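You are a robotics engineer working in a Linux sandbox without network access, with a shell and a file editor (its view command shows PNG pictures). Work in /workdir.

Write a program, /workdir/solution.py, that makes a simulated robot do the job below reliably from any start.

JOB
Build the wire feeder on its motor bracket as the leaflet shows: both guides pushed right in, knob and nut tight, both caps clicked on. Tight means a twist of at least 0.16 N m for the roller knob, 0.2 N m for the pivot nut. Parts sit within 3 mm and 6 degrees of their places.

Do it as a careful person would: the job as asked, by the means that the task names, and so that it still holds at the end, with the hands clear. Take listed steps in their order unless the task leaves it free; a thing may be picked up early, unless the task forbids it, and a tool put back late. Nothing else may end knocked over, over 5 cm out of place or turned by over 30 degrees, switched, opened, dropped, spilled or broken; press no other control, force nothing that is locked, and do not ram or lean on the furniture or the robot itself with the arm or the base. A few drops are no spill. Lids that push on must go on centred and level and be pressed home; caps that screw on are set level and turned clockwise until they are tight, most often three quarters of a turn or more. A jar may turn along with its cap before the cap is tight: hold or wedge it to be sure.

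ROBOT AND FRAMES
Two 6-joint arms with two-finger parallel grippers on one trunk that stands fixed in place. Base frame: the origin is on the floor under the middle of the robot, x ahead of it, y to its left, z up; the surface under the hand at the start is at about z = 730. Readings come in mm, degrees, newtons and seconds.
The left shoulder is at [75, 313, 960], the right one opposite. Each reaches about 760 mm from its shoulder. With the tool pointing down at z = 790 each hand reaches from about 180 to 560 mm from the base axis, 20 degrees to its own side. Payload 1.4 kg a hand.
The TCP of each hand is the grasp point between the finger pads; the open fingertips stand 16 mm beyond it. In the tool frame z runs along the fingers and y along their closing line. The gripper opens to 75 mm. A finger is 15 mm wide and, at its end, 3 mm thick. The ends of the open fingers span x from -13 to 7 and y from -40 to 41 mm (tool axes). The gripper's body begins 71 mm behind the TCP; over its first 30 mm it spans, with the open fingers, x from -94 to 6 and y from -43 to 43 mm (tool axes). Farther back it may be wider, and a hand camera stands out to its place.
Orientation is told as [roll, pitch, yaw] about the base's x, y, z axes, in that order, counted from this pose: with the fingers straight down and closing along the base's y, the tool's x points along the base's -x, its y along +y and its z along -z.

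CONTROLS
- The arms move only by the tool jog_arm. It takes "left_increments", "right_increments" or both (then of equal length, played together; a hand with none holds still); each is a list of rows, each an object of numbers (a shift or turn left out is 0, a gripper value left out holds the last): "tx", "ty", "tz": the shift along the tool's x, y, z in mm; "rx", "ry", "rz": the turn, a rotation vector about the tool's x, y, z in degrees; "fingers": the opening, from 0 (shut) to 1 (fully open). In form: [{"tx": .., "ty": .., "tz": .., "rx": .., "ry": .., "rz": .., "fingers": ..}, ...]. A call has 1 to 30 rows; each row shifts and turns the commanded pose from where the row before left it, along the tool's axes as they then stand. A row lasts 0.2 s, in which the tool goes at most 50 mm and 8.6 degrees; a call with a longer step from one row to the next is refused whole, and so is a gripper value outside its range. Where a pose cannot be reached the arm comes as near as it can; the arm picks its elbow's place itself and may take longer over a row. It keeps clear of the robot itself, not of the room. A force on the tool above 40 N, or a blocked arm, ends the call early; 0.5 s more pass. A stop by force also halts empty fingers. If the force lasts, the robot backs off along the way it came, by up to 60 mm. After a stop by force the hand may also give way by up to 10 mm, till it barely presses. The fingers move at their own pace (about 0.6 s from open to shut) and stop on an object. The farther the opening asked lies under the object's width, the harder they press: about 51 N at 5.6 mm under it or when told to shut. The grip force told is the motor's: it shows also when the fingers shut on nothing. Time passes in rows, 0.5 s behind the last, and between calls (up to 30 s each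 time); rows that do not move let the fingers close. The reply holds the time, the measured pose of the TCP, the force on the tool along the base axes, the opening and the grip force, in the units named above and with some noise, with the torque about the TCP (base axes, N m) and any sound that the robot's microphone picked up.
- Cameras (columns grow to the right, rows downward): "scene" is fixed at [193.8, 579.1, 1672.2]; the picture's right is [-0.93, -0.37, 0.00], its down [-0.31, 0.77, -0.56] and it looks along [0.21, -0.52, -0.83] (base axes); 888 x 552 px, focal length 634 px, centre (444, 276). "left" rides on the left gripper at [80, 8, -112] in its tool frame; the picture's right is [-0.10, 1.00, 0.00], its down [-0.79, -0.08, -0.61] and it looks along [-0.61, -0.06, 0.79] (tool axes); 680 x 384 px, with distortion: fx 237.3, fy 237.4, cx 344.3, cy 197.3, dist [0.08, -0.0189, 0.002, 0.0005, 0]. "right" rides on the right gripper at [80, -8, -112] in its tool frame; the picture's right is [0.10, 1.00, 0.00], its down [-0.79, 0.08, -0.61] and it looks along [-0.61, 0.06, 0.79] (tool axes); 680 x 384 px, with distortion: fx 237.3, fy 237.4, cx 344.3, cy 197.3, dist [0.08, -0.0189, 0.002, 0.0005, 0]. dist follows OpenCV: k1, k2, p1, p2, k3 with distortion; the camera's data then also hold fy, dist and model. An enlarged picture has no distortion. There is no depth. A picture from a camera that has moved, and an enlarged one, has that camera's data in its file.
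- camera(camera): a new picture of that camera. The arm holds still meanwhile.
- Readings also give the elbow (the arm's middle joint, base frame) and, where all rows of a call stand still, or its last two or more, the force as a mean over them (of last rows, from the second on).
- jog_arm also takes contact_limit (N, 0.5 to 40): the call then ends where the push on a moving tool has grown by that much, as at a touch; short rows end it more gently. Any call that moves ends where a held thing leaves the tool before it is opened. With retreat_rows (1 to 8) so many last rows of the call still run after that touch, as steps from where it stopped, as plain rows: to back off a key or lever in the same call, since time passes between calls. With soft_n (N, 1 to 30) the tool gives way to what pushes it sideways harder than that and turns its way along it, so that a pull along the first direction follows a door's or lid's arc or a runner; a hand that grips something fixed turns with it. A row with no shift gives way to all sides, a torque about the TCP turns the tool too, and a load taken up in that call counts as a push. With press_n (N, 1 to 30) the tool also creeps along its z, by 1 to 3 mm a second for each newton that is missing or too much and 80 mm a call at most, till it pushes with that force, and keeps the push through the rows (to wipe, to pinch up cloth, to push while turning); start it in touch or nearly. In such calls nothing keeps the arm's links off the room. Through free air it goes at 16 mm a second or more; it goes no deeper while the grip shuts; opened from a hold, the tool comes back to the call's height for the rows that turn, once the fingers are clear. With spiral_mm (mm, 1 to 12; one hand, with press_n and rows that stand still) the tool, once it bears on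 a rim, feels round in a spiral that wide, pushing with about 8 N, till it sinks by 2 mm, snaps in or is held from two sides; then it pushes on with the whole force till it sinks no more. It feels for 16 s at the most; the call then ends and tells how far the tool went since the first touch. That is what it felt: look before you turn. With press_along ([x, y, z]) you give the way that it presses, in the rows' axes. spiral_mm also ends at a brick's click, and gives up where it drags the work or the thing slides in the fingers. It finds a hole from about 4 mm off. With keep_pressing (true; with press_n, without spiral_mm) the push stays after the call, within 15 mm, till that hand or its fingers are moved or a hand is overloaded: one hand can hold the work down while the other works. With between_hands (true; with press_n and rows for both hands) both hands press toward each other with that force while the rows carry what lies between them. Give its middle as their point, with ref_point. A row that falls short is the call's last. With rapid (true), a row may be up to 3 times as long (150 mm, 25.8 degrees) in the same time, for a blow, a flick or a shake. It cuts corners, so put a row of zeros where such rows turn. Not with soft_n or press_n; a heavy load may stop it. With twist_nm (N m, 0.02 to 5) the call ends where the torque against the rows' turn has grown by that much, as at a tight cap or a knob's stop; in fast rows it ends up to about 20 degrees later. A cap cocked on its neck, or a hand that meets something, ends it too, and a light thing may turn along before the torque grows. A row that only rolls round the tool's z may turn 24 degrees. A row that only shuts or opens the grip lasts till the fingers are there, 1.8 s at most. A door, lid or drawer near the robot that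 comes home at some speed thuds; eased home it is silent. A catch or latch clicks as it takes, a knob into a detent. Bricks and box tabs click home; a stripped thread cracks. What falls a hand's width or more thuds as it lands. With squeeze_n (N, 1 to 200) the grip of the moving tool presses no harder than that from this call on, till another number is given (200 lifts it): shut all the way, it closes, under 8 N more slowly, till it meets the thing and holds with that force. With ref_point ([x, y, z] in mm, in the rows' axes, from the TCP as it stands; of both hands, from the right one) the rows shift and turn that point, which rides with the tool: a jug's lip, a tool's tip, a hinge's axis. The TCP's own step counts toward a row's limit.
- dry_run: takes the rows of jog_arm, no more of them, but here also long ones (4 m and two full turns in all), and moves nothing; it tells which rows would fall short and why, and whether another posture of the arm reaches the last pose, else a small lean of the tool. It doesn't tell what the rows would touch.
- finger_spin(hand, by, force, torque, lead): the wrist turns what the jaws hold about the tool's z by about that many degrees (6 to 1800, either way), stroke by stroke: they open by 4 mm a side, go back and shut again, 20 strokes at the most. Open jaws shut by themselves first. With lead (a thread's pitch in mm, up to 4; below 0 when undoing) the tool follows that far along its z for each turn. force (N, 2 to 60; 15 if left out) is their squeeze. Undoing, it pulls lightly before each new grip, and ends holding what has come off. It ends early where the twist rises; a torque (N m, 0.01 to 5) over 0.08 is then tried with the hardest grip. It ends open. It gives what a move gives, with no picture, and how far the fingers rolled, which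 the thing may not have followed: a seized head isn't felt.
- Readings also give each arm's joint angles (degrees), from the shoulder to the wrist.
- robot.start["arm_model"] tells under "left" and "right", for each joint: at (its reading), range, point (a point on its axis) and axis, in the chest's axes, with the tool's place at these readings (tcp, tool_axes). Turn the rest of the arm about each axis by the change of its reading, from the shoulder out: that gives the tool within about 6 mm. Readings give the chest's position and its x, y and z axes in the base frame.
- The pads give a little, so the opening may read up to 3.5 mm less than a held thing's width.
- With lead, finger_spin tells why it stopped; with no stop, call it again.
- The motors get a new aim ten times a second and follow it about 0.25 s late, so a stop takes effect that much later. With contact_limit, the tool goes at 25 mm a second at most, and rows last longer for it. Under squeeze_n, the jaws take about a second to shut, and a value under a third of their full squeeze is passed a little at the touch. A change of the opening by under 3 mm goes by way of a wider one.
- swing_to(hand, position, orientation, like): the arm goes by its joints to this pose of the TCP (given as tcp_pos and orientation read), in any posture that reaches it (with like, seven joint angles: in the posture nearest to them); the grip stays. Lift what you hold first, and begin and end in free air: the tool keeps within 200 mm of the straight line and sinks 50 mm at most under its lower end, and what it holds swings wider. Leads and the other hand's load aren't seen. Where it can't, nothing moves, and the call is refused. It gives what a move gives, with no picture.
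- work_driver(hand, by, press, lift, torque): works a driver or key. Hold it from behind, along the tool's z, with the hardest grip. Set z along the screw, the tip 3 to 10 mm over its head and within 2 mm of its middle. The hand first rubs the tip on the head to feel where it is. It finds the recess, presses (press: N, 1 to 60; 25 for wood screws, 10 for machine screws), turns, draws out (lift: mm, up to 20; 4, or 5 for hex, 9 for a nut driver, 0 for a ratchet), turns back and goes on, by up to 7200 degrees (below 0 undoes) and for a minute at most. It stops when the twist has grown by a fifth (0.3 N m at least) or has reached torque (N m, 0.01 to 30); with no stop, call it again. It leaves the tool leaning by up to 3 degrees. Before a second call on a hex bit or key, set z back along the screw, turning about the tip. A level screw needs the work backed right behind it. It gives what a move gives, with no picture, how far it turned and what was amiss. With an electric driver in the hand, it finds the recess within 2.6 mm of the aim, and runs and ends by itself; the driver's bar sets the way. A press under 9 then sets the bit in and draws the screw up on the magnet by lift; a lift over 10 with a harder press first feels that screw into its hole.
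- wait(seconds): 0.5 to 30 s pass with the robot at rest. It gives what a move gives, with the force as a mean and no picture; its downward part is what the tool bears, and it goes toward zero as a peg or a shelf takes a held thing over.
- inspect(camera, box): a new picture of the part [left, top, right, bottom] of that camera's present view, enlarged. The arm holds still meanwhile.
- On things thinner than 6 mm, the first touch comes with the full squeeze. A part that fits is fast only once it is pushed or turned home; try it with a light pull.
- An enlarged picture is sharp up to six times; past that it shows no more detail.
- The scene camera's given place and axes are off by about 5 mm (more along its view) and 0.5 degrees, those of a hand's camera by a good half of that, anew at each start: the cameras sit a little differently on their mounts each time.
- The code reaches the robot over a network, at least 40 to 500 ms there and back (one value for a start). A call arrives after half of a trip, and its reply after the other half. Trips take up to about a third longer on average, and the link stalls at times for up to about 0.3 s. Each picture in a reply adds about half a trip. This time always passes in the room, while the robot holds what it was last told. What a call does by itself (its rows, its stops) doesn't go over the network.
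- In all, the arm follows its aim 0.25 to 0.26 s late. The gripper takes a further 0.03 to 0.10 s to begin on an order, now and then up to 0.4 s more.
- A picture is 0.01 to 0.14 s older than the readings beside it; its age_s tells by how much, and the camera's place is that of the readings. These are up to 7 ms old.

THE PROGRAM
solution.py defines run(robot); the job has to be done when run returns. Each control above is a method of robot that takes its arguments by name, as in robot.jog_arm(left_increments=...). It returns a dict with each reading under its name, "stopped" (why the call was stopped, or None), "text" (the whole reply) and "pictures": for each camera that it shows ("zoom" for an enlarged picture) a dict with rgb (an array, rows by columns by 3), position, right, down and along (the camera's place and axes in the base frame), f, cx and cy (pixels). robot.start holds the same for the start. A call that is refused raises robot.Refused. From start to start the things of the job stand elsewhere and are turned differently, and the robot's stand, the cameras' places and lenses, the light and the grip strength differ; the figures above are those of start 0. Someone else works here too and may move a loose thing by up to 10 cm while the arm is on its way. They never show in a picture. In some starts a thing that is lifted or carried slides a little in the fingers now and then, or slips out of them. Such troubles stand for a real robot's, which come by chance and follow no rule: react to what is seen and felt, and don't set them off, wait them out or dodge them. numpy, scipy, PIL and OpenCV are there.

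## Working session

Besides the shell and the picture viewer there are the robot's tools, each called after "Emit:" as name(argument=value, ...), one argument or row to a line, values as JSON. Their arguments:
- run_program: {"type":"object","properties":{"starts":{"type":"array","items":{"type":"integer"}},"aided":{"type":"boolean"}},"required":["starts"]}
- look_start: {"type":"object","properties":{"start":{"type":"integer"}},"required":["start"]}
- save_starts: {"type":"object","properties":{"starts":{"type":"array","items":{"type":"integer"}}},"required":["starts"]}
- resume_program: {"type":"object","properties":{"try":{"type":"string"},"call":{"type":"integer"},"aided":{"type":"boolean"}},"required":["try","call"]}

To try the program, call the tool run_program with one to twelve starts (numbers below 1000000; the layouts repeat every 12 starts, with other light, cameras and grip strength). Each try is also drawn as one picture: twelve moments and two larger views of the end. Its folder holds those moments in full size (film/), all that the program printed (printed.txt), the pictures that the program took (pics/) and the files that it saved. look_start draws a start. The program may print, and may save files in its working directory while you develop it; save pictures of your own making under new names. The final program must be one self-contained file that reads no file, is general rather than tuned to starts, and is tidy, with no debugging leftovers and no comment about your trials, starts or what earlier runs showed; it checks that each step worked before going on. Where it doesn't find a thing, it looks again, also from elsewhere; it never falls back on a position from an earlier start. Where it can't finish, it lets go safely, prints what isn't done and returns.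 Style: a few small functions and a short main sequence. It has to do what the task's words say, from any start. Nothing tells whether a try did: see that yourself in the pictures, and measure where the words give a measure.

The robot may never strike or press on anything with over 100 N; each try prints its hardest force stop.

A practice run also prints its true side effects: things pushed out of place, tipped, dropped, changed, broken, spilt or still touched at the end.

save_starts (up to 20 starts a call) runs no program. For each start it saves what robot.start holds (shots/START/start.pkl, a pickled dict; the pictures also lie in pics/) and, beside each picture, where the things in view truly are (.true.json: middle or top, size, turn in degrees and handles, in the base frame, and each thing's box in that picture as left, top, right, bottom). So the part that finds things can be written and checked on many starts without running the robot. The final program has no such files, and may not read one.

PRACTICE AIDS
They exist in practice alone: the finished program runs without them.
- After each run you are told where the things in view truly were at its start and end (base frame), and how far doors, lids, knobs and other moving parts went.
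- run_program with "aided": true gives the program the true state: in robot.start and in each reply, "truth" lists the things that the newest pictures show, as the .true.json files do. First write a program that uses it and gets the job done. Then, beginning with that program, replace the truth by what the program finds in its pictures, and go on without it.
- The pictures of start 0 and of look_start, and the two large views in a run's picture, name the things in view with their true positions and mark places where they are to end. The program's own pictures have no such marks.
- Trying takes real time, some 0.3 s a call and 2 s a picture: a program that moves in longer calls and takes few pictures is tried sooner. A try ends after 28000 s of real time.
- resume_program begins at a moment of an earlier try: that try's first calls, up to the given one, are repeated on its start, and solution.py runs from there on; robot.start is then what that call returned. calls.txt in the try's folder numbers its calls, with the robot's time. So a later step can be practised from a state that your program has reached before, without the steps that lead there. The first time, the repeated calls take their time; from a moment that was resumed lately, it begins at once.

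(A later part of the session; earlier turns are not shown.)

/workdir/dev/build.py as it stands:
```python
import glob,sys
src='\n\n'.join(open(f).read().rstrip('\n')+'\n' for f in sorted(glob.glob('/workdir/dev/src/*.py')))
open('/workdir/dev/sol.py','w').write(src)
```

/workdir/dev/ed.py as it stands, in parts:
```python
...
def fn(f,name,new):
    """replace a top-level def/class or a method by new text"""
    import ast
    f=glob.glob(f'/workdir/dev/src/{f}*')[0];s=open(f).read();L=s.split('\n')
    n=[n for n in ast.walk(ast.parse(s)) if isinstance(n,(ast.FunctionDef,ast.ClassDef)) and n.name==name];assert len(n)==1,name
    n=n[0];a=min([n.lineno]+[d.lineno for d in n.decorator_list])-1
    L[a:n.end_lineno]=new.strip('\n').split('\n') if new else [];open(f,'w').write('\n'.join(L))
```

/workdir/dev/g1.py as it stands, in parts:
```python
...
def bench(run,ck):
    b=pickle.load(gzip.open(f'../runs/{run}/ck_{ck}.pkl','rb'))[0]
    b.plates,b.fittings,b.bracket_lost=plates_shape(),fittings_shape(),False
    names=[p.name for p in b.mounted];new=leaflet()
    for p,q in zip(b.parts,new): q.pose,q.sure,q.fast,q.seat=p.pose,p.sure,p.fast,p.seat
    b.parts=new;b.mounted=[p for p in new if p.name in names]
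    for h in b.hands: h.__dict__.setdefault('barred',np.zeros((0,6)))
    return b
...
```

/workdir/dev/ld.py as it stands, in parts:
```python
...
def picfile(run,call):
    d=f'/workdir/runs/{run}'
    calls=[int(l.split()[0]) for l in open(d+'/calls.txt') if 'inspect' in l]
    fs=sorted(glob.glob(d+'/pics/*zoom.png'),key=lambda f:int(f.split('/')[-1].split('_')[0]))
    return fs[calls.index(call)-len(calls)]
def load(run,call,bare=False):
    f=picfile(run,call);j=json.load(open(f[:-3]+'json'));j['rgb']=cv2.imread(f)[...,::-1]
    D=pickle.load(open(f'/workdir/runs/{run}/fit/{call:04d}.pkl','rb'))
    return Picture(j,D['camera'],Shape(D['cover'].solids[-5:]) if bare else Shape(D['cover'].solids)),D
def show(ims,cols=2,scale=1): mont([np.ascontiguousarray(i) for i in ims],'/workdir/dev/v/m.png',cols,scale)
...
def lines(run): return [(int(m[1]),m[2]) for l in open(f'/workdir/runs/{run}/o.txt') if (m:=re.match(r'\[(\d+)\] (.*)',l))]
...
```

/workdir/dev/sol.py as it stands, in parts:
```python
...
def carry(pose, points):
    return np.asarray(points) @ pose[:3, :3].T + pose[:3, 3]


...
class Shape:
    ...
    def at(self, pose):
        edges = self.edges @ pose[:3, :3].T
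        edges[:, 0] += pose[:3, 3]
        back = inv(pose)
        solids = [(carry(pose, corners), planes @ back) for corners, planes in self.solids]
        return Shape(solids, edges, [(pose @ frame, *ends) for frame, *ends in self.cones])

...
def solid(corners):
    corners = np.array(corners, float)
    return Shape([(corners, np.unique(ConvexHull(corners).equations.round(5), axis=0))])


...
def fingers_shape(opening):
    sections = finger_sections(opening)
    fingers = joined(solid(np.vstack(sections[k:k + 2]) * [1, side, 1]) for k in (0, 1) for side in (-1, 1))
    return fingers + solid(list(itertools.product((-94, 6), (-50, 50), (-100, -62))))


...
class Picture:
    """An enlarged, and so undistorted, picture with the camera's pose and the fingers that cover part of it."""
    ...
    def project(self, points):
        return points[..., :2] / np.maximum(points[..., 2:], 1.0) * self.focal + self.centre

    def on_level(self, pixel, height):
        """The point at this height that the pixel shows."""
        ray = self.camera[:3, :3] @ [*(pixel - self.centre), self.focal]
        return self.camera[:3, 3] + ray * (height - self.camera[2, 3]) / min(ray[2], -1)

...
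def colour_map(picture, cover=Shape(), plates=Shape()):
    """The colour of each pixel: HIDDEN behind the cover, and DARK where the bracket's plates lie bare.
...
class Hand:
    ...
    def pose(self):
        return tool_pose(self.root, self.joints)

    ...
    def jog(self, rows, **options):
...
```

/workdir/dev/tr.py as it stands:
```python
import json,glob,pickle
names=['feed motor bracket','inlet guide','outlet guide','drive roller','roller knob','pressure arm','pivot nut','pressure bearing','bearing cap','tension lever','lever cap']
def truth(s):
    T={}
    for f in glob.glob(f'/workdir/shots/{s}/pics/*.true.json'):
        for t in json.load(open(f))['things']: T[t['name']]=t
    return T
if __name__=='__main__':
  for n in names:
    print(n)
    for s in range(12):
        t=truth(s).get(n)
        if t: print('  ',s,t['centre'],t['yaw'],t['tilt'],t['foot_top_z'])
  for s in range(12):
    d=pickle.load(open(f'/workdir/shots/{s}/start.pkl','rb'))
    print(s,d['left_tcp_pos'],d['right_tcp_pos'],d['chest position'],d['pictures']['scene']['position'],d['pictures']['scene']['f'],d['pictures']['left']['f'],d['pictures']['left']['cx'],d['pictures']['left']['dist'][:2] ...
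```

```bash
cd /workdir/dev; cat src/70_work.py src/80_screw.py src/90_main.py; cat ld.py g1.py
```

```text
# ---------------------------------------------------------------------------------------------- handling the parts

SEARCH = np.array([(0, 0), (0.8, 0), (-0.8, 0), (1.6, 0), (-1.6, 0), (0, 1), (0, -1), (2.5, 0), (-2.5, 0)])
TWISTS = (0, 2.5, -2.5, 5, -5)


def hover_over(bench, part, routes):
    """Brings a hand over the part, looking and choosing anew till the choice holds. Returns the hand and its grip."""
    hand, grip = routes.first_grip()
    for stubborn in (8, 16, 32, 64):
        chosen, tool = hand, part.pose @ grip
        part.tried.append((hand, tool, 4))
        bench.make_way_for(hand)
        hand.travel(hand.raised(shift(65 * Z) @ tool))
        hand.open_to(part.width + 12)
        see_loose(bench, hand, part)
        hand, grip = routes.first_grip((hand, tool, -stubborn))
        if hand is chosen and norm(to_step(inv(tool) @ part.pose @ grip)) < 30:
            return hand, grip
    raise Trouble(f'the {part.name} looks different from every side')


def close_on(hand, part):
    """Shuts the fingers on the part that lies between them, which centres it and sets it square to them."""
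    frame = part.hold.frame @ shift(part.hold.ends.mean(0))
    hold = inv(hand.pose) @ part.pose @ frame
    hand.shut()
    log('closed', hand.opening, hand.reply[hand.name + '_gripper_force'])
    if not -4 < hand.opening - part.width < 1.5:
        hand.open_to(part.width + 12)
        raise Trouble(f'the fingers missed the {part.name}')
    hand.held = aimed(shift(-hold[:3, 3] * Y) @ hold, Z, hold[:3, 2] * [1, 0, 1]) @ inv(frame)
    part.sure = 0


def pick(bench, hand, part, grip):
    """Takes up the part that the hand hovers over."""
    tool = part.pose @ grip
    hand.open_to(part.width + part.room)
    hand.move(hand.raised(shift(25 * Z) @ tool), pace=12)
    picture = hand.snap(carry(part.pose, part.corners), 8)
    pose, quality, _ = settle(part, part.pose, picture, 5, bench.obstacles(but=part))
    change = carry(pose, part.hold.middle) - carry(part.pose, part.hold.middle)
    log('near', change, quality)
    if quality < 0.3 or norm(change) > 8:
        raise Trouble(f'the {part.name} has moved')
    hand.move(shift(change + 5 * Z) @ tool, pace=6)
    hand.home_in(shift(change) @ tool)
    part.pose, hand.source = pose, shift(change) @ tool
    close_on(hand, part)
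    hand.lift(35)
    see_held(hand, part)


def release(hand, part, room=10):
    part.pose = hand.pose @ hand.held
    hand.let_go(room)
    hand.lift(28)


def lay_down(hand, part, tool):
    hand.travel(hand.raised(shift(12 * Z) @ tool))
    hand.move(shift(-3 * Z) @ tool, pace=3, force=np.zeros(3))
    release(hand, part, room=22)


def free_hand(bench, part):
    """Ends a hold that came to nothing: a part that is well on its post stays there, another goes back on the table."""
    hand, seat = bench.busy, bench.bracket @ part.seat
    if hand.held is not None:
        *aside, height = carry(inv(seat) @ hand.pose @ hand.held, part.hold.middle) - part.hold.middle
        if hand.opening < part.width - 5 or norm(aside) < 4 and -5 < height < 2.5 + part.round * part.travel / 2:
            release(hand, part)
        else:
            if norm(aside) < 25 and -5 < height < part.travel + 8:
                hand.move(shift(seat[:3, 2] * (part.travel + 10 - height)) @ hand.pose, pace=3, force=np.zeros(3))
            lay_down(hand, part, Routes(bench, part).best_stopover(hand))


def off_seat(bench, hand, part, goal, on_post):
    """How far the held part's leading end is beside its seat's axis, and how high over its seat."""
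    see_bracket(bench, hand, part.shape.at(hand.pose @ hand.held))
    see_held(hand, part, bench.assembly().at(bench.bracket), on_post)
    nose = part.corners[:, 2].min() * Z
    off = inv(bench.bracket @ part.seat) @ hand.pose @ hand.held @ inv(goal)
    *aside, height = carry(off, nose) - nose
    log('off', np.array(aside), height, to_step(off)[3:], hand.reply[hand.name + '_force'])
    if on_post and (angle_between(off[:3, 2], Z) > 10 or angle_between(bench.bracket[:3, 2], Z) > 5):
        raise Trouble(f'the {part.name} sits askew')
    return np.array(aside), height


def insert(bench, hand, part, goal):
    """Feeds the held part onto its seat, looking after each step.

    Where it misses, it backs off and tries beside that; where it binds, it is wiggled, and then turned a little.
    """
    home = 7.5 if part.torque else 3 if part.clicks else 0.8
    held, last, outside, stuck, misses, jams = hand.held, np.inf, 0, 0, 0, 0
    for _ in range(64):
        aside, height = off_seat(bench, hand, part, goal, last < part.travel - 3)
        stuck = stuck + 1 if abs(last - height) < 1 and height < part.travel + 3 else 0
        outside = outside + 1 if height > part.travel + 1 else 0
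        last, entered, seat = height, height < part.travel - 3, bench.bracket @ part.seat
        if stuck > (0 if height < home else 1 if height < 2 else 3 if height < 4.5 else 9):
            return
        worked_loose = angle_between(held[:3, 2], hand.held[:3, 2]) > 20
        if worked_loose or outside > 16 or misses == len(SEARCH) or jams == (2 if part.round else len(TWISTS)):
            break
        beside, twisted = SEARCH[misses] @ (inv(seat) @ spun(seat, hand.pose[:3, 1]))[:2, :2].T, turn(Z, TWISTS[jams])
        force = np.r_[np.clip(0.5 * stuck * (beside - aside), -2, 2), -(1.2 + 0.8 * seat[2, 2]) * stuck]
        step, pace = 5 if height < part.travel + 6 else height - part.travel - 3, 2.5
        if stuck > 3:
            step, force, last = -3, np.zeros(3), height + 9
            misses, jams = misses + (not entered), jams + entered
        elif stuck > 1 and entered:
            force, pace = force + 2.5 * spokes(8), 0.33
        elif part.travel + 1 < height < part.travel + 6 and norm(aside - beside) > 1.5:
            step, last = height - part.travel - 2.5, np.inf
        target = seat @ shift(*beside, max(height - step, -1.5)) @ twisted @ goal @ inv(hand.held)
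        hand.move(target, pace, force @ seat[:3, :3].T if min(height, height - step) < part.travel + 2 else None)
    raise Trouble(f'the {part.name} does not go on')


def press(bench, hand, part, goal):
    """Presses a cap harder and harder; tells whether it was heard to snap on, or else is seen to be right down."""
    for force in range(6, 28, 3):
        if not hand.heard_snap:
            hand.move(hand.pose, force=-force * Z)
            log('press', force)
    return hand.heard_snap or off_seat(bench, hand, part, goal, True)[1] < 0.8


def put_on(bench, hand, part, goal):
    """Brings the held part home, or starts it on its thread, and lets it go."""
    hand.heard_snap = False
    insert(bench, hand, part, goal)
    if part.clicks:
        part.fast = press(bench, hand, part, goal)
    if part.torque:
        hand.follow(swing(bench, hand, part, hand.pose, -1), force=-2 * Z)
    release(hand, part)


def fetch(bench, part):
    """Takes the loose part, and either puts it on or lays it down so that it can be taken better."""
    if not part.sure:
        find_again(bench, part)
    routes = Routes(bench, part)
    hand, grip = hover_over(bench, part, routes)
    pick(bench, hand, part, grip)
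    goal, cost = routes.best_seat(hand)
    log('seat cost', cost)
    if np.isinf(cost):
        lay_down(hand, part, routes.best_stopover(hand))
    else:
        hand.travel(bench.bracket @ part.seat @ shift((part.travel + 10) * Z) @ goal @ inv(hand.held))
        put_on(bench, hand, part, goal)


def reach_for(bench, hand, part, grip, height):
    """Brings the open fingers over a part that is on its post."""
    bench.make_way_for(hand)
    hand.travel(hand.raised(shift(25 * Z) @ bench.bracket @ part.seat @ shift(height * Z) @ grip))
    hand.open_to(part.width + 12)


def straddle(bench, hand, part, grip, height):
    """Sets the open fingers round a part that is on its post; returns its height as it is seen now."""
    height = see_on_post(bench, hand, part, [height])
    if height is None:
        raise Trouble(f'the {part.name} is not to be seen on its post')
    part.pose = bench.bracket @ part.seat @ shift(height * Z)
    hand.home_in(part.pose @ grip)
    return height


def post_grip(bench, part):
    """The hand and the grip with which the part is best held on its post, and can be turned there the farthest."""
    part.hold = part.holds[0]
    tools, prices = grips(part, part.hold)
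    costs = np.array([seat_costs(bench, hand, part, tools)[0] for hand in bench.hands]) + prices
    merits = np.sum(1 / (costs + 5), 1) if part.torque else -costs.min(1)
    which, grip = np.unravel_index(merits.argmax(), merits.shape)
    return bench.hands[which], tools[costs[which, :, grip].argmin(), grip]


def push_home(bench, part, height):
    """Grips a part anew that is on its post but not home, and brings it there."""
    hand, grip = post_grip(bench, part)
    reach_for(bench, hand, part, grip, height)
    straddle(bench, hand, part, grip, height)
    close_on(hand, part)
    put_on(bench, hand, part, HERE)
# ---------------------------------------------------------------------------------------------- the knob and the nut

def swing(bench, hand, part, tool, way):
    """The tool poses, 7.5 degrees apart, through which the hand can turn about the part's seat from this one."""
    axis = bench.bracket @ part.seat
    poses = np.array([axis @ turn(Z, way * angle) @ inv(axis) @ tool for angle in np.arange(0, 230, 7.5)])
    obstacles = bench.assembly().at(bench.bracket)
    free = np.isfinite(reach_costs(hand, shift(3 * Z) @ poses, part.width, 8, obstacles.distance))
    return poses[:1 + np.argmin(np.r_[free[1:], False])]


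def twist(hand):
    """The clockwise twist of the tool beyond the wrist's friction, from the told torque and the last joint's lag."""
    lag = (hand.motors - hand.ordered)[5]
    return (hand.reply[f'{hand.name}_torque'][2] + lag * JOINT_STIFFNESS[5]) / 2 - 0.1


def wind_up(bench, part, height, way):
    """Brings a hand over the part, turned as far as it goes against the given way. Returns the hand and its grip."""
    hand, grip = post_grip(bench, part)
    seat = bench.bracket @ part.seat
    grip = inv(seat) @ swing(bench, hand, part, seat @ grip, -way)[-1]
    reach_for(bench, hand, part, grip, height)
    return hand, grip


def tighten(hand, part, stroke):
    """Makes a stroke step by step; tells whether the part resisted with well over its torque."""
    excess = []
    for pose in stroke[1:]:
        hand.follow([pose], force=-Z)
        excess.append(max(0, twist(hand) - part.torque))
        log('tighten', twist(hand), hand.reply[f'{hand.name}_torque'][2], hand.opening, hand.pose[2, 3] - pose[2, 3])
        if hand.opening < part.width - 4:
            break
        if sum(excess[-6:]) > 0.4:
            return True
    return False


def swung_under(bench, part):
    """The part that this one will clamp, if it has swung out of line."""
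    for other in bench.mounted:
        if other.name == part.clamps and abs(swing_of(other)) > (1.6 if part.fast else 1.2):
            return other
    return None


def screw(bench, part, height):
    """Runs a part that sits on its thread down, stroke by stroke, and tightens it."""
    hand, grip = wind_up(bench, part, height, -1)
    stiff = False
    for _ in range(30):
        height = straddle(bench, hand, part, grip, height)
        if swung_under(bench, part):
            return hand.lift(28)
        stroke = swing(bench, hand, part, hand.pose, -1)
        if height > 1.8 and not stiff:
            hand.shut(25)
            hand.follow(stroke, force=-2 * Z)
            stiff = twist(hand) > part.torque
            log('stroke', len(stroke), twist(hand), hand.opening)
        else:
            hand.shut()
            part.fast = tighten(hand, part, stroke)
        hand.relax()
        hand.open_to(part.width + 12)
        if part.fast:
            return hand.lift(28)
        hand.follow(stroke[norm(stroke - hand.pose, axis=1)[:, 1].argmin()::-1])
    raise Trouble(f'the {part.name} does not get tight')


def undo(bench, part, height):
    """Loosens a tight part by one stroke."""
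    hand, grip = wind_up(bench, part, height, 1)
    straddle(bench, hand, part, grip, height)
    close_on(hand, part)
    part.fast = False
    hand.follow(swing(bench, hand, part, hand.pose, 1), force=np.zeros(3))
    release(hand, part)


def straighten(bench, arm):
    """Swings the pressure arm to where the bearing and the lever have room, by closing the fingers on its fork."""
    tips = np.array([shift(92, 0, 21) @ spin @ turn(Y, tilt) @ DOWN @ shift(-16 * Z)
                     for spin in SPINS[::12] for tilt in range(-45, 46, 15)])
    obstacles = bench.assembly(but=arm).at(bench.bracket)
    costs = [reach_costs(hand, bench.bracket @ arm.home @ tips, 14, 34, obstacles.distance) for hand in bench.hands]
    which, tip = np.unravel_index(np.argmin(costs), np.shape(costs))
    hand = bench.hands[which]
    bench.make_way_for(hand)
    hand.travel(shift(25 * Z) @ bench.bracket @ arm.home @ tips[tip])
    for _ in range(6):
        hand.open_to(48)
        see_bracket(bench, hand)
        log('straighten', swing_of(arm))
        if abs(swing_of(arm)) < 0.8:
            return hand.lift(25)
        hand.home_in(bench.bracket @ arm.home @ tips[tip])
        hand.shut(7)
    hand.open_to(48)
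    raise Trouble(f'the {arm.name} does not swing back')
# ---------------------------------------------------------------------------------------------- the job

def advance(bench, part):
    """Looks how far the part has got and takes the next step with it; tells whether it is mounted as it should be."""
    free_hand(bench, part)
    if bench.bracket_lost:
        find_bracket(bench)
    height = height_on_post(bench, part)
    swung = swung_under(bench, part)
    if height is None and part.fast:
        raise Trouble(f'the {part.name} is not to be seen on its post')
    if height is None:
        fetch(bench, part)
    elif swung and (part.fast or height < 0.6) or part.torque and part.fast and height > 2.5:
        undo(bench, part, height)
    elif swung:
        straighten(bench, swung)
    elif part.torque and not part.fast:
        screw(bench, part, height)
    elif height > (2.5 if part.fast else 1.5) or part.clicks and not part.fast:
        push_home(bench, part, height)
    else:
        return True
    return False


def persist(step, *arguments, tries=4):
    """Repeats a step until it neither reports trouble nor asks to go on; tells whether it came to that."""
    troubles = []
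    for _ in range(tries):
        try:
            checkpoint(getattr(arguments[-1], 'name', ''), arguments[0])
            if step(*arguments) is not False:
                return True
        except Trouble as trouble:
            log('TROUBLE', trouble)
            print(f'Trouble: {trouble}.')
            troubles.append(str(trouble))
            if troubles.count(str(trouble)) > 6:
                break
    return False


def mount(bench, part):
    if part in bench.mounted:
        bench.mounted.remove(part)
        part.pose = bench.bracket @ part.seat
    if not persist(advance, bench, part, tries=25):
        persist(free_hand, bench, part)
        return False
    bench.mounted.append(part)
    return True


def run(robot):
    bench = Bench(robot)
    guides = bench.parts[:2]    # nothing holds them in, so they are looked at once more at the end
    if all(persist(step, bench) for step in (calibrate, survey)):
        for part in bench.parts + guides:
            if not mount(bench, part):
                break
    persist(park, bench.busy)
    missing = [part.name for part in bench.loose()]
    print(f'Not done: {", ".join(missing)}.' if missing else 'The wire feeder is built.')
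from dbg import *
from mont import mont
sol.log=lambda *a:print(*[f'{x:.2f}' if isinstance(x,(float,np.floating)) else x for x in a])
def picfile(run,call):
    d=f'/workdir/runs/{run}'
    calls=[int(l.split()[0]) for l in open(d+'/calls.txt') if 'inspect' in l]
    fs=sorted(glob.glob(d+'/pics/*zoom.png'),key=lambda f:int(f.split('/')[-1].split('_')[0]))
    return fs[calls.index(call)-len(calls)]
def load(run,call,bare=False):
    f=picfile(run,call);j=json.load(open(f[:-3]+'json'));j['rgb']=cv2.imread(f)[...,::-1]
    D=pickle.load(open(f'/workdir/runs/{run}/fit/{call:04d}.pkl','rb'))
    return Picture(j,D['camera'],Shape(D['cover'].solids[-5:]) if bare else Shape(D['cover'].solids)),D
def show(ims,cols=2,scale=1): mont([np.ascontiguousarray(i) for i in ims],'/workdir/dev/v/m.png',cols,scale)
PARTS={p.name:p for p in leaflet()}
def refine(make,par,obs,fixed=(),iters=5,reach=1.2,doubt=(5,5,5,5,5,5),hold=0.5):
    """obs: list of [pic,world pose]"""
    keys=[k for k in par if k not in fixed]
    for it in range(iters):
        sp=reach*(0.3**(it/max(1,iters-1)))
        S=make(**par);SS=[make(**{**par,k:par[k]+1e-4}) for k in keys]
        H=np.eye(len(keys))*hold;g=np.zeros(len(keys));res=[];keep=[]
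        for o in obs:
            pic=o[0];C=inv(pic.camera);pose=C@o[1];eye=inv(pose)[:3,3];P,Tn=S.outline(eye);D=[]
            for s in SS:
                Q=s.outline(eye)[0];D.append((Q-P)/1e-4 if Q.shape==P.shape else P*0)
            D=np.array(D);D[:,np.abs(D).max((0,2))>5]=0
            f=~S.hides(P,eye)&~pic.cover.at(C).hides(carry(pose,P),np.zeros(3))&pic.shows(pic.project(carry(pose,P)))
            if f.sum()<10: continue
            px=pic.project(carry(pose,P[f]));al=unit(pic.project(carry(pose,P[f]+.1*Tn[f]))-px)
            e=EdgeSearch(pic,(P[f],px,al[:,::-1]*[1,-1]),pose,sp*2);gaps,w,J=e.match(pose,sp*.6)
            J=np.c_[J,np.einsum('ni,kni->nk',J[:,:3],D[:,f])]
            A=(J.T*w)@J;A[:6,:6]+=np.diag(.05/np.square(o[2] if len(o)>2 else doubt));b=(J.T*w)@gaps;res.append((np.sqrt((w*gaps**2).sum()/w.sum()),np.minimum(2*w,1).mean()))
            Ai=inv(A[:6,:6]);H+=A[6:,6:]-A[6:,:6]@Ai@A[:6,6:];g+=b[6:]-A[6:,:6]@Ai@b[:6];keep.append((o,Ai,A[:6,6:],b[:6]))
        d=np.linalg.solve(H,g)
        for o,Ai,C,b in keep: o[1]=o[1]@from_step(Ai@(b-C@d))
        for k,v in zip(keys,d): par[k]+=v
    print('rms,q',np.mean(res,0),' '.join(f'{k}={v:.2f}' for k,v in par.items()))
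    return par
import re,inspect
def lines(run): return [(int(m[1]),m[2]) for l in open(f'/workdir/runs/{run}/o.txt') if (m:=re.match(r'\[(\d+)\] (.*)',l))]
def defaults(f): return {k:v.default for k,v in inspect.signature(f).parameters.items()}
BR=plates_shape()+fittings_shape()
def pairs(runs,name,hmax):
    """(picture, seat pose, fitted pose) while the part is on its post"""
    out=[]
    for r in runs:
        cur=b=None
        for c,l in lines(r):
            if l.startswith('CHECKPOINT'): cur=[k for k in PARTS if k in l][0]
            if l.startswith('bracket'): b=c
            if cur and name in cur and (l.startswith('seated') or l.startswith('off ') and float(l.split(']')[1].split()[0])<hmax):
                try: p,D=load(r,b);p2,D2=load(r,b+1)
                except Exception: continue
                T,q=best_fit(BR,[D['T']],p,2,(3,)*6)
                out.append((p2,T@PARTS[cur].seat,D2['T'],r,b+1,l.startswith('seated')))
    return out
from ld import *
def bench(run,ck):
    b=pickle.load(gzip.open(f'../runs/{run}/ck_{ck}.pkl','rb'))[0]
    b.plates,b.fittings,b.bracket_lost=plates_shape(),fittings_shape(),False
    names=[p.name for p in b.mounted];new=leaflet()
    for p,q in zip(b.parts,new): q.pose,q.sure,q.fast,q.seat=p.pose,p.sure,p.fast,p.seat
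    b.parts=new;b.mounted=[p for p in new if p.name in names]
    for h in b.hands: h.__dict__.setdefault('barred',np.zeros((0,6)))
    return b
def first_ck(run,name): return ([c for c,l in lines(run) if l.startswith('CHECKPOINT '+name)] or [None])[0]
def gmap(b,poses=(),part=None):
    g=b.ground;im=np.zeros(g.levels.shape+(3,),np.uint8);im[g.levels==0]=(150,120,80);im[g.levels==10]=(60,160,90);im[g.levels==23]=(255,255,255)
    im=cv2.resize(im,None,fx=2,fy=2,interpolation=0)
    def put(s,col):
        for c,_ in s.solids: cv2.polylines(im,[cv2.convexHull((c[:,:2]-g.CORNER)[:,::-1].astype(np.int32))],True,col,1)
    put(b.obstacles(),(0,0,255))
    for T in poses: put(part.shape.at(T),(255,0,0))
    return im[:640,100:1300][::-1,::-1]
if __name__=='__main__':
  ims=[]
  for run in ('037_start38','037_start47','037_start36','037_start46'):
    b=bench(run,first_ck(run,'tension'));p=b.parts[8];R=Routes(b,p);G=[g[0] for g in R.resting_places()];print(len(G),list(free_spots(b)));ims.append(gmap(b,G,p))
    print(R.direct.min(2).round(0))
  show(ims,2,.7)
```

```bash
cd /workdir/dev; cat dbg.py; cat ed.py; cat ps.py; ls ../runs | tail -40 | tr '\n' ' '; grep -n "" ../runs/041_start70/o.txt | grep -n -i "blob\|CHECKPOINT" | head -60
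```

```text
"""dev harness: logging, overlays, checkpoints"""
import os;os.environ["OPENBLAS_NUM_THREADS"]="1"
import sys,pickle,time,glob,json,importlib.util,shutil,gzip
import numpy as np,cv2
cv2.setNumThreads(1)
np.set_printoptions(precision=2,suppress=True,linewidth=200)
import sol
from sol import *
import tr
S=dict(calls=0,time=0,out=None)
def log(*a):
    if S['out'] is None: S['out']=open('o.txt','w')
    print(f"[{S['calls']}]",*[f'{x:.2f}' if isinstance(x,(float,np.floating)) else x for x in a],file=S['out'],flush=True)
sol.log=log
class Rob:
    def __init__(s,r): s.r=r;s.start=r.start;s.Refused=r.Refused
    def __getattr__(s,n):
        if n.startswith('_') or n=='r': raise AttributeError(n)
        def f(**k):
            S['calls']+=1;r=getattr(s.r,n)(**k);S['time']=r.get('time',S['time'])
            if n=='jog_arm' and extra(r): log('SAID',extra(r))
            return r
        return f
    def __getstate__(s): return {}
def draw(pic,shape,pose,cover=Shape(),k=1,im=None,col=(0,255,0)):
    if im is None: im=cv2.resize(pic.rgb.astype(np.uint8),None,fx=k,fy=k,interpolation=cv2.INTER_CUBIC)
    C=inv(pic.camera)
    for u in (visible_edges(shape,C@pose,pic,(cover+pic.cover).at(C))[1]+.5)*k-.5:
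        cv2.circle(im,tuple(np.round(u*16).astype(int)),8,col,-1,cv2.LINE_AA,4)
    return im
def spy():
    orig=sol.best_fit;os.makedirs('fit',exist_ok=True)
    def best_fit(shape,guesses,picture,slack,doubt,cover=Shape(),*a,**k):
        T,q,e=orig(shape,guesses,picture,slack,doubt,cover,*a,**k)
        n=f"fit/{S['calls']:04d}"
        if q*e>S.get(n,-1):
            S[n]=q*e;im=draw(picture,shape,T,cover);cv2.putText(im,f'{q:.2f} {e:.0f}',(5,35),0,.6,(255,255,0),1);cv2.imwrite(n+'.jpg',im[...,::-1])
            pickle.dump(dict(guesses=np.array(guesses)[:12],camera=picture.camera,focal=picture.focal,centre=picture.centre,slack=slack,doubt=doubt,T=T,q=q,cover=(cover+picture.cover).plain()),open(n+'.pkl','wb'))
        return T,q,e
    sol.best_fit=best_fit
    jog=sol.Hand.jog;J=open('jog.txt','w')
    def j(s,rows,**o):
        a=s.motors
        try: return jog(s,rows,**o)
        finally: print(json.dumps([S['calls'],s.name,S['time'],len(rows),*[np.round(x,3).tolist() for x in(a,s.ordered,s.motors)],s.opening,s.reply[s.name+'_force'],s.reply[s.name+'_torque'],extra(s.reply)]),file=J,flush=True)
    sol.Hand.jog=j
def extra(r): return [l for l in r['text'].split('\n') if 'out of reach' in l or not l.startswith(('time','left','right','chest','stops so'))]
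def start_no(): return int(os.getcwd().split('start')[-1].split('_')[0])
def checkpoint(tag,*state):
    if not isinstance(state[0],Bench): return
    pickle.dump(state,gzip.open(f"ck_{S['calls']}.pkl",'wb',1));log('CHECKPOINT',tag,'t',S['time'],'cpu',time.process_time())
sol.checkpoint=checkpoint
sol.print=lambda *a:None if a[0].startswith("Trouble") else (log(*a),print(*a))
def restore(robot,run,call,ck=None):
    old=pickle.load(gzip.open(f'/workdir/runs/{run}/ck_{ck or call}.pkl','rb'));S['calls']=call;b=old[0]
    b.plates,b.fittings,b.bracket_lost=plates_shape(),fittings_shape(),False;names=[p.name for p in b.mounted];new=leaflet()
    for p,q in zip(b.parts,new):
        q.pose,q.sure,q.fast,q.tried=p.pose,p.sure,p.fast,getattr(p,'tried',[])
        if hasattr(p,'home'): q.seat=p.seat@inv(p.home)@q.home
    b.parts=new;b.mounted=[p for p in new if p.name in names]
    for h in b.hands:
        h.robot=robot;h.note(robot.start);h.__dict__.setdefault('barred',np.zeros((0,6)))
        for l in open(f'/workdir/runs/{run}/jog.txt'):
            j=json.loads(l)
            if j[0]<=call and j[1]==h.name: h.ordered=np.array(j[5])
    return b
def truth(robot,hand,*names):
    T={t['name']:t for t in robot.camera(camera=hand.name)['truth']}
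    return [(n,T[n]['centre'],T[n]['yaw']) for n in names if n in T]
def true_pose(part,t):
    W=shift(t['centre'])@turn(Z,t['yaw']);c=part.shape.corners();c=(c.max(0)+c.min(0))/2
    if 'guide' in part.name: return W@turn(Z,0 if 'outlet' in part.name else 180)@turn(Y,-84)@shift(-c)
    if part.name=='tension lever': return W@turn(Z,90)@turn(Y,-4)@shift(-c)
    return W@shift(-c)
def cheat(bench):
    T=tr.truth(start_no()%12);t=T['feed motor bracket'];bench.bracket=shift(*t['centre'][:2],730)@turn(Z,t['yaw'])
    for p in bench.parts: p.pose=true_pose(p,T[p.name])
def guarded(f):
    def run(robot):
        import traceback
        spy()
        try: f(Rob(robot))
        except Exception: log(traceback.format_exc()[-1500:])
        log('END t',S['time'],'cpu',time.process_time())
    return run
import glob
def sub(f,a,b):
    f=glob.glob(f'/workdir/dev/src/{f}*')[0] if '/' not in f else f
    s=open(f).read();assert s.count(a)==1,(f,a,s.count(a));open(f,'w').write(s.replace(a,b))
def fn(f,name,new):
    """replace a top-level def/class or a method by new text"""
    import ast
    f=glob.glob(f'/workdir/dev/src/{f}*')[0];s=open(f).read();L=s.split('\n')
    n=[n for n in ast.walk(ast.parse(s)) if isinstance(n,(ast.FunctionDef,ast.ClassDef)) and n.name==name];assert len(n)==1,name
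    n=n[0];a=min([n.lineno]+[d.lineno for d in n.decorator_list])-1
    L[a:n.end_lineno]=new.strip('\n').split('\n') if new else [];open(f,'w').write('\n'.join(L))
from ld import *
run,a,z=sys.argv[1],int(sys.argv[2]),int(sys.argv[3])
ck=max(int(f.split('_')[-1][:-4]) for f in glob.glob(f'../runs/{run}/ck_*.pkl'))
b=pickle.load(gzip.open(f'../runs/{run}/ck_{ck}.pkl','rb'))[0]
np.set_printoptions(precision=1)
for l in open(f'../runs/{run}/jog.txt'):
    j=json.loads(l);h=b.hands[j[1]=='right']
    if a<=j[0]<=z:
        T=tool_pose(h.root,np.array(j[6])+h.offsets)
        print(j[0],j[1][0],np.array(j[6]),'lag',np.subtract(j[5],j[6]),T[:3,3],'z',(100*T[:3,2]).astype(int),'F',j[8],'w',j[7])
037_start46 037_start47 038_start43 039_start47 040_start48 040_start49 040_start50 040_start51 040_start52 040_start53 040_start54 040_start55 040_start56 040_start57 040_start58 040_start59 041_start60 041_start61 041_start62 041_start63 041_start64 041_start65 041_start66 041_start67 041_start68 041_start69 041_start70 041_start71 042_start12 042_start13 042_start14 042_start15 042_start16 042_start17 042_start18 042_start19 042_start20 042_start21 042_start22 042_start23 1:1:[0] CHECKPOINT  t 0 cpu 0.44
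3:3:[3] CHECKPOINT  t 5.80 cpu 1.25
30:30:[31] CHECKPOINT  t 66.90 cpu 7.95
31:31:[36] blob [ 175.48 -144.22  744.  ] [('pressure bearing', 0.03)]
32:32:[37] blob [ 175.48 -144.22  744.  ] [('tension lever', 0.58)]
33:33:[38] blob [ 315.29 -269.48  744.  ] [('outlet guide', 0.57), ('pivot nut', 0.11), ('lever cap', 0.19)]
34:34:[39] blob [231.08  16.23 744.  ] [('drive roller', 0.79), ('roller knob', 0.46), ('bearing cap', 0.1)]
35:35:[40] blob [243.06 139.45 744.  ] [('drive roller', 0.09), ('roller knob', 0.39), ('bearing cap', 0.1)]
36:36:[41] blob [243.06 139.45 744.  ] [('pressure arm', 0.03)]
37:37:[43] blob [ 346.87 -335.11  744.  ] [('outlet guide', 0.13), ('pivot nut', 0.34), ('lever cap', 0.77)]
38:38:[44] blob [ 159.49 -283.55  744.  ] [('drive roller', 0.02), ('roller knob', 0.04), ('bearing cap', 0.77)]
39:39:[45] blob [ 235.29 -591.38  744.  ] [('drive roller', 0.22), ('roller knob', 0.0), ('bearing cap', 0.04)]
40:40:[46] blob [ 235.29 -591.38  744.  ] [('pressure arm', 0.0)]
41:41:[49] blob [ 365.83 -116.62  744.  ] [('pressure bearing', 0.81)]
42:42:[51] blob [ 371.61 -534.51  744.  ] [('drive roller', 0.09), ('roller knob', 0.07), ('bearing cap', 0.03)]
43:43:[52] blob [ 371.61 -534.51  744.  ] [('pressure arm', 0.0)]
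44:44:[55] blob [ 664.29 -107.07  744.  ] [('inlet guide', 0.0)]
45:45:[56] blob [630.52 -37.24 744.  ] [('outlet guide', 0.13), ('pivot nut', 0.13), ('lever cap', 0.31)]
46:46:[57] blob [580.71 -55.54 744.  ] [('drive roller', 0.0), ('roller knob', 0.03), ('bearing cap', 0.05)]
47:47:[58] blob [580.71 -55.54 744.  ] [('pressure arm', 0.01)]
48:48:[60] blob [ 522.35 -539.46  744.  ] [('drive roller', 0.05), ('roller knob', 0.02), ('bearing cap', 0.09)]
49:49:[61] blob [ 522.35 -539.46  744.  ] [('pressure arm', 0.0)]
50:50:[62] blob [ 621.75 -294.18  744.  ] [('drive roller', 0.0), ('roller knob', 0.01), ('bearing cap', 0.0)]
51:51:[63] blob [ 621.75 -294.18  744.  ] [('pressure arm', 0.0)]
52:52:[68] blob [163.17 111.88 744.  ] [('drive roller', 0.01), ('roller knob', 0.0), ('bearing cap', 0.01)]
53:53:[69] blob [163.17 111.88 744.  ] [('pressure arm', 0.0)]
54:54:[70] blob [246.75 152.58 744.  ] [('drive roller', 0.11), ('roller knob', 0.52), ('bearing cap', 0.1)]
55:55:[71] blob [246.75 152.58 744.  ] [('pressure arm', 0.05)]
56:56:[72] blob [ 221.98 -116.88  744.  ] [('drive roller', 0.07), ('roller knob', 0.05), ('bearing cap', 0.05)]
57:57:[73] blob [ 221.98 -116.88  744.  ] [('pressure arm', 0.03)]
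58:58:[74] blob [303.96 255.53 744.  ] [('drive roller', 0.04), ('roller knob', 0.05), ('bearing cap', 0.09)]
59:59:[75] blob [303.96 255.53 744.  ] [('pressure arm', 0.5)]
60:60:[79] blob [533.7  204.31 744.  ] [('outlet guide', 0.02), ('pivot nut', 0.62), ('lever cap', 0.09)]
61:61:[81] blob [460.05 366.53 744.  ] [('inlet guide', 0.77)]
62:62:[84] CHECKPOINT inlet guide t 149.30 cpu 51.69
113:113:[139] CHECKPOINT inlet guide t 202.30 cpu 55.98
116:116:[141] CHECKPOINT outlet guide t 202.30 cpu 56.27
158:158:[188] CHECKPOINT outlet guide t 255.30 cpu 60.34
161:161:[190] CHECKPOINT drive roller t 255.30 cpu 60.73
172:172:[202] CHECKPOINT drive roller t 278.60 cpu 62.53
173:173:[210] blob [148.24  -6.77 744.  ] [('drive roller', 0.0), ('roller knob', 0.0), ('bearing cap', 0.01)]
174:174:[211] blob [148.24  -6.77 744.  ] [('pressure arm', 0.05)]
175:175:[212] blob [205.35  80.97 744.  ] [('drive roller', 0.69), ('roller knob', 0.37), ('bearing cap', 0.07)]
211:211:[254] CHECKPOINT drive roller t 347.10 cpu 71.94
214:214:[256] CHECKPOINT roller knob t 347.10 cpu 72.30
224:224:[273] CHECKPOINT roller knob t 392.40 cpu 84.66
225:225:[277] blob [386.34 183.48 744.  ] [('roller knob', 0.59), ('bearing cap', 0.05)]
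235:235:[292] CHECKPOINT roller knob t 438.70 cpu 102.78
236:236:[296] blob [356.75 424.   744.  ] [('roller knob', 0.0), ('bearing cap', 0.0)]
237:237:[297] blob [356.75 424.   744.  ] [('pressure arm', 0.04)]
238:238:[298] blob [386.9  241.34 744.  ] [('roller knob', 0.49), ('bearing cap', 0.45)]
239:239:[299] blob [386.9  241.34 744.  ] [('pressure arm', 0.07)]
263:263:[328] CHECKPOINT roller knob t 494.20 cpu 111.80
369:369:[492] CHECKPOINT roller knob t 752.40 cpu 114.83
372:372:[494] CHECKPOINT pressure arm t 752.40 cpu 115.18
405:405:[531] CHECKPOINT pressure arm t 799.50 cpu 122.13
408:408:[534] CHECKPOINT pivot nut t 800.70 cpu 123.76
463:463:[583] CHECKPOINT pivot nut t 859.50 cpu 131.46
586:586:[753] CHECKPOINT pivot nut t 1127.80 cpu 136.94
590:590:[755] CHECKPOINT pressure bearing t 1127.80 cpu 137.61
```

```bash
cd /workdir/dev; cp -r src old/src_042; python3 - <<'E'
from ed import *
fn('30_','silhouette','''
    def silhouette(self, shape, margin):
        """The pixels that show the shape or come within `margin` mm of it."""
        mask = np.zeros(self.rgb.shape[:2], np.uint8)
        for corners, _ in shape.solids:
            seen = carry(inv(self.camera), corners)
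            seen = seen[seen[:, 2] > 5]
            if len(seen):
                outline = cv2.convexHull(self.project(seen).round().astype(np.int32))
                cv2.fillConvexPoly(mask, outline, 1)
                cv2.polylines(mask, [outline], True, 1, 1 + int(2 * margin * self.focal / seen[:, 2].max()))
        return mask > 0
''')
E
python3 build.py
cat > raw.py <<'E'
from g1 import *
def raw(run,call,b=None):
    if b is None:
        cks=sorted(int(f.split('_')[-1][:-4]) for f in glob.glob(f'../runs/{run}/ck_*.pkl'));b=bench(run,max(c for c in cks if c<call))
    name=[l for l in open(f'../runs/{run}/calls.txt') if l.split()[0]==str(call)][0]
    f=picfile(run,call);j=json.load(open(f[:-3]+'json'));j['rgb']=cv2.imread(f)[...,::-1]
    for l in open(f'../runs/{run}/jog.txt'):
        k=json.loads(l)
        if k[0]<=call: h=b.hands[k[1]=='right'];h.motors=np.array(k[6]);h.opening=k[7]
    h=min(b.hands,key=lambda h:norm((h.pose@h.mount)[:3,3]-j['position']))
    return Picture(j,h.pose@h.mount,fingers_shape(h.opening).at(h.pose)),b,h
E
cat > p1.py <<'E'
from raw import *
P=solid(list(itertools.product((-130,0,65,100,130),range(-600,601,20),(794,852))))
ims=[]
for run,c in (('041_start70',35),('041_start70',42),('041_start70',44),('041_start70',67),('040_start58',35),('041_start62',35)):
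    try: p,b,h=raw(run,c)
    except Exception as e: print(run,c,e);continue
    m=p.silhouette(P,0);im=p.rgb.astype(np.uint8);im[cv2.Canny(m.astype(np.uint8)*255,50,100)>0]=(255,0,0);ims.append(im);print(p.camera[:3,3])
show(ims,2,.9)
E
python3 p1.py
```

```text
[ 152.03 -250.27 1055.04]
[ 152.03 -250.27 1055.04]
[ 152.03 -250.27 1055.04]
[ 151.91  246.73 1053.32]
[ 151.26 -251.2  1053.58]
[ 156.34 -250.08 1057.54]
```

View /workdir/dev/v/m.png

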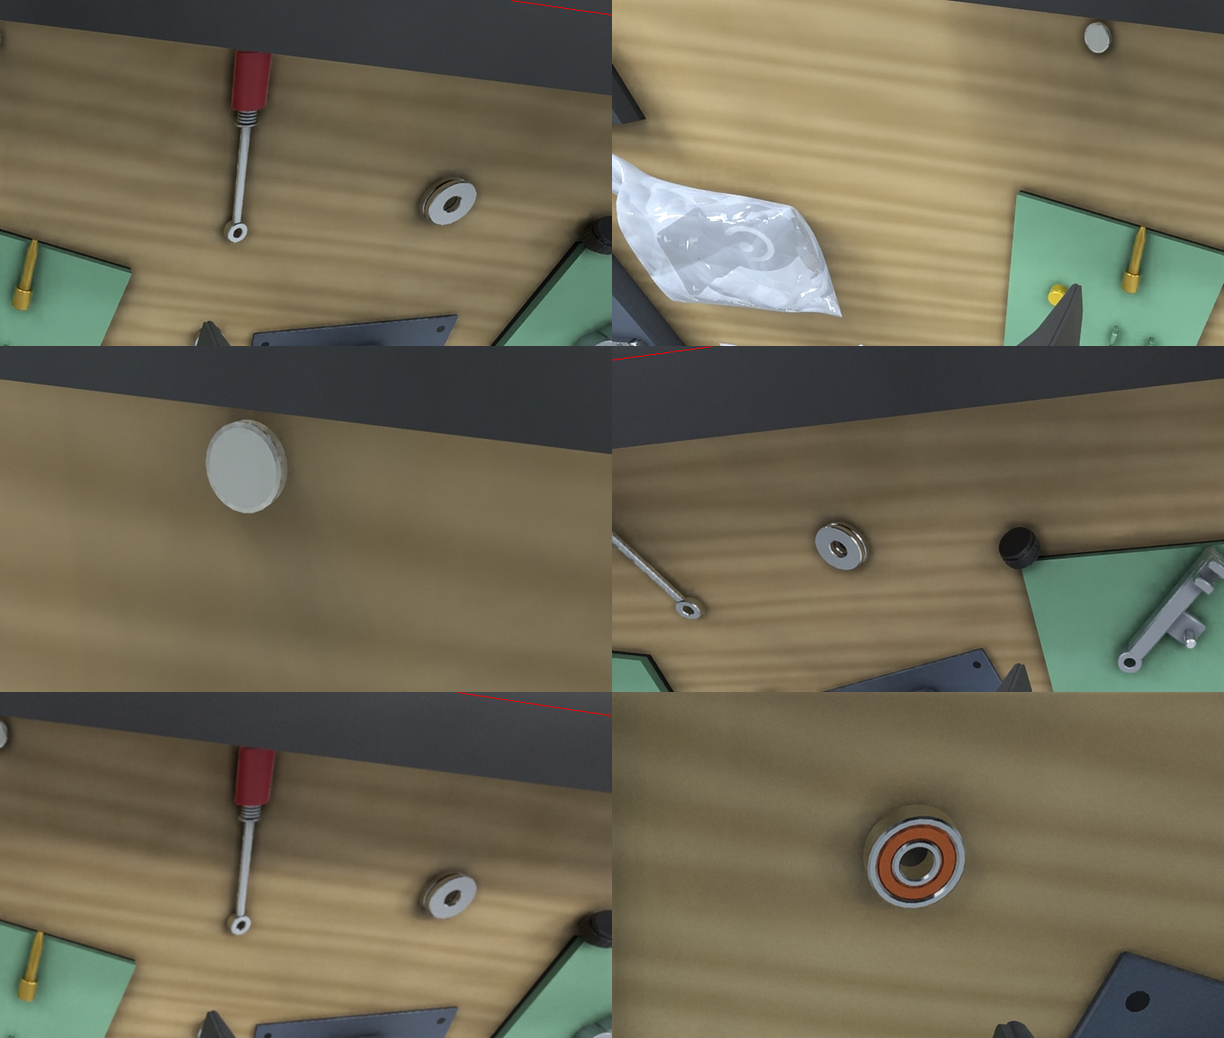

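```bash
cd /workdir/dev; cat > p2.py <<'E'
from raw import *
rays=[]
for run in ('041_start70','040_start58','041_start62','040_start50','037_start46'):
    calls=[int(l.split()[0]) for l in open(f'../runs/{run}/calls.txt') if 'inspect' in l]
    cks=sorted(int(f.split('_')[-1][:-4]) for f in glob.glob(f'../runs/{run}/ck_*.pkl'));b=bench(run,cks[3])
    want=[c for c,l in lines(run) if l.startswith(('loose','near'))]+[35,67]
    for c in calls:
        if c not in want: continue
        try: p,b,h=raw(run,c,b)
        except Exception: continue
        if p.camera[0,3]>330: continue
        cm=colour_map(p);g=((cm==GREY)&(p.rgb.mean(2)<95)).astype(np.uint8)
        n,lab,st,_=cv2.connectedComponentsWithStats(cv2.morphologyEx(g,cv2.MORPH_OPEN,np.ones((9,9))))
        for k in range(1,n):
            if st[k,4]<6000: continue
            e=(lab==k)&ndimage.maximum_filter(cm==WOOD,3);px=np.argwhere(e)[:,::-1]
            if len(px)<200: continue
            X_=np.array([p.on_level(u,730) for u in px[::10]])
            m=np.median(X_[:,0])
            if np.median(np.abs(X_[:,0]-m))<2.5 and np.ptp(X_[:,1])>30:
                print(run,c,p.camera[:3,3].round(),'table x',m.round(),'x at 852',(m+(p.camera[0,3]-m)*122/(p.camera[2,3]-730)).round(),'x at 794',(m+(p.camera[0,3]-m)*64/(p.camera[2,3]-730)).round())
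E
python3 p2.py
```

```text
041_start70 35 [ 152. -250. 1055.] table x 162.0 x at 852 158.0 x at 794 160.0
041_start70 67 [ 152.  247. 1053.] table x 166.0 x at 852 161.0 x at 794 163.0
041_start70 802 [ 154. -309.  949.] table x 157.0 x at 852 155.0 x at 794 156.0
041_start70 804 [ 152. -316.  910.] table x 162.0 x at 852 156.0 x at 794 159.0
040_start58 35 [ 151. -251. 1054.] table x 162.0 x at 852 158.0 x at 794 160.0
041_start62 67 [ 151.  251. 1061.] table x 187.0 x at 852 174.0 x at 794 180.0
041_start62 831 [ 200. -292.  885.] table x 184.0 x at 852 196.0 x at 794 191.0
040_start50 67 [ 149.  251. 1060.] table x 186.0 x at 852 172.0 x at 794 179.0
040_start50 428 [179. 288. 949.] table x 184.0 x at 852 181.0 x at 794 183.0
040_start50 430 [179. 288. 911.] table x 185.0 x at 852 181.0 x at 794 183.0
040_start50 810 [ 203. -296.  923.] table x 185.0 x at 852 197.0 x at 794 191.0
040_start50 812 [ 198. -294.  882.] table x 185.0 x at 852 196.0 x at 794 190.0
037_start46 35 [ 153. -246. 1060.] table x 161.0 x at 852 158.0 x at 794 159.0
037_start46 67 [ 155.  249. 1048.] table x 163.0 x at 852 160.0 x at 794 161.0
037_start46 861 [ 151. -268.  955.] table x 159.0 x at 852 155.0 x at 794 157.0
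```

View /workdir/start0/pics/000_scene.png

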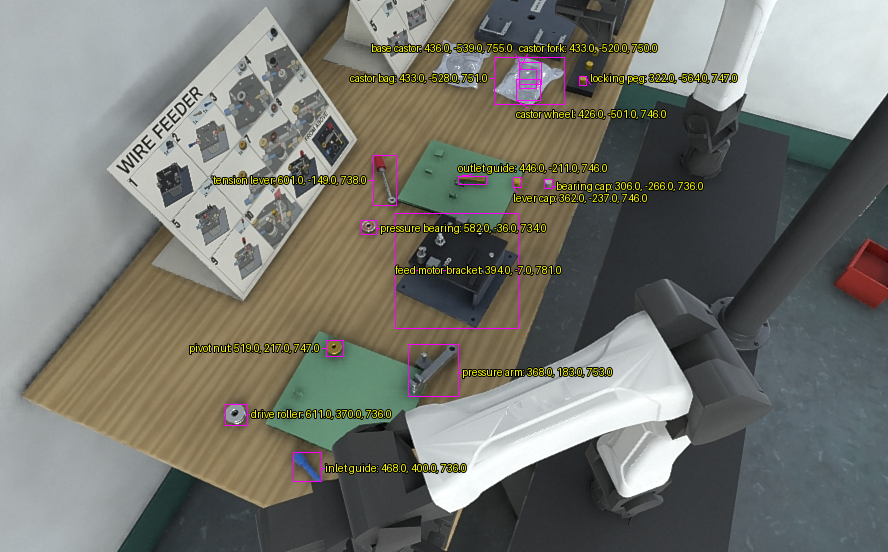

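```bash
cd /workdir/dev; ls ../shots/10/pics; python3 - <<'E'
import tr,cv2,numpy as np
T=tr.truth(10)
for k in ('bearing cap','tension lever','feed motor bracket','drive roller','lever cap','roller knob'): print(k,T[k]['centre'],T[k].get('size'),T[k]['yaw'])
import glob
f=glob.glob('../shots/10/pics/*scene.png')[0]
im=cv2.imread(f);cv2.imwrite('v/m.png',cv2.resize(im[60:400,330:800],None,fx=2.5,fy=2.5,interpolation=cv2.INTER_CUBIC))
E
./rg 041_start70 795 830
```

```text
000_left.json
000_left.png
000_left.true.json
000_right.json
000_right.png
000_right.true.json
000_scene.json
000_scene.png
000_scene.true.json
bearing cap [177.0, -295.0, 736.0] [14.0, 14.0, 12.0] -1.0
tension lever [224.0, -131.0, 738.0] [20.0, 118.0, 20.0] 104.0
feed motor bracket [425.0, 26.0, 781.0] [170.0, 160.0, 102.0] -78.0
drive roller [239.0, 23.0, 736.0] [30.0, 30.0, 12.0] -164.0
lever cap [356.0, -331.0, 746.0] [14.0, 14.0, 12.0] -136.0
roller knob [251.0, 149.0, 743.0] [27.0, 27.0, 17.0] -102.0
[796] CHECKPOINT pressure bearing t 1187.10 cpu 144.48
[798] seated pressure bearing [ 0.48 0.07 -0.35 -0.09 0.01 0. ] 0.90
[798] CHECKPOINT bearing cap t 1187.10 cpu 145.15
[798] plan bearing cap 16.12 direct 16.12 here 5.57 1 spin 345 tilt 22.50 4 hold 0
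[802] loose bearing cap [ 168.08 -294.63 733.43] [-0.09 -0.08 0.99] moved [-3.51 1.37 0.68] 0.72
[802] plan bearing cap 16.08 direct 16.08 here 2.54 1 spin 150 tilt 30.00 4 hold 0
[804] near [ 0.18 0.35 -1.45] 0.68
[806] at grip [ 0.76 0.79 -0.19 0.08 0.11 0.11]
[807] closed 13.10 56.70
[809] held bearing cap [-5.18 0.07 18.25] [ 0.16 0.07 0.18 -0.05 0.45 0. ] 0.71 27.57
[809] seat cost 11.58
[812] held bearing cap [-3.15 -0.16 17.29] [-1.25 -0.23 1.87 0.2 1.39 0. ] 0.63 26.18
[812] off [1.97 3.92] 22.07 [0.52 1.06 0.03] [-0.1, -0.8, 0.9]
[815] held bearing cap [-5.16 0.52 17.77] [ 1.51 0.67 -1.41 0.04 -5.57 0.02] 0.75 28.53
[815] off [0.43 1.21] 8.54 [ 2.84 -4.52 0.27] [5.1, 1.5, 0.7]
[818] held bearing cap [-4.2 0.07 19.39] [-1.71 -0.45 -0.77 -0.25 12.2 -0.01] 0.91 64.69
[818] off [-3.1 -0.52] 9.27 [-6.2 10.65 0.1 ] [-9.2, -4.1, 2.0]
[821] held bearing cap [-4.21 0.02 19.39] [ 0.01 -0.05 -0.01 -0.28 -0.01 0. ] 0.91 61.66
[821] off [ 0.56 -0.13] 0.85 [-0.57 -0.49 -0.27] [10.9, 7.3, -0.7]
[824] held bearing cap [-4.15 -0.02 19.29] [-0.02 -0.04 0.12 -0.22 -0.03 0. ] 0.92 62.50
[824] off [-0.45 -0.15] 0.82 [-0.29 -0.02 0.1 ] [6.8, 3.9, -0.8]
[825] press 6
[826] press 9
[827] SAID ['heard: snap']
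[827] press 12
[830] CHECKPOINT bearing cap t 1231.50 cpu 149.52
```

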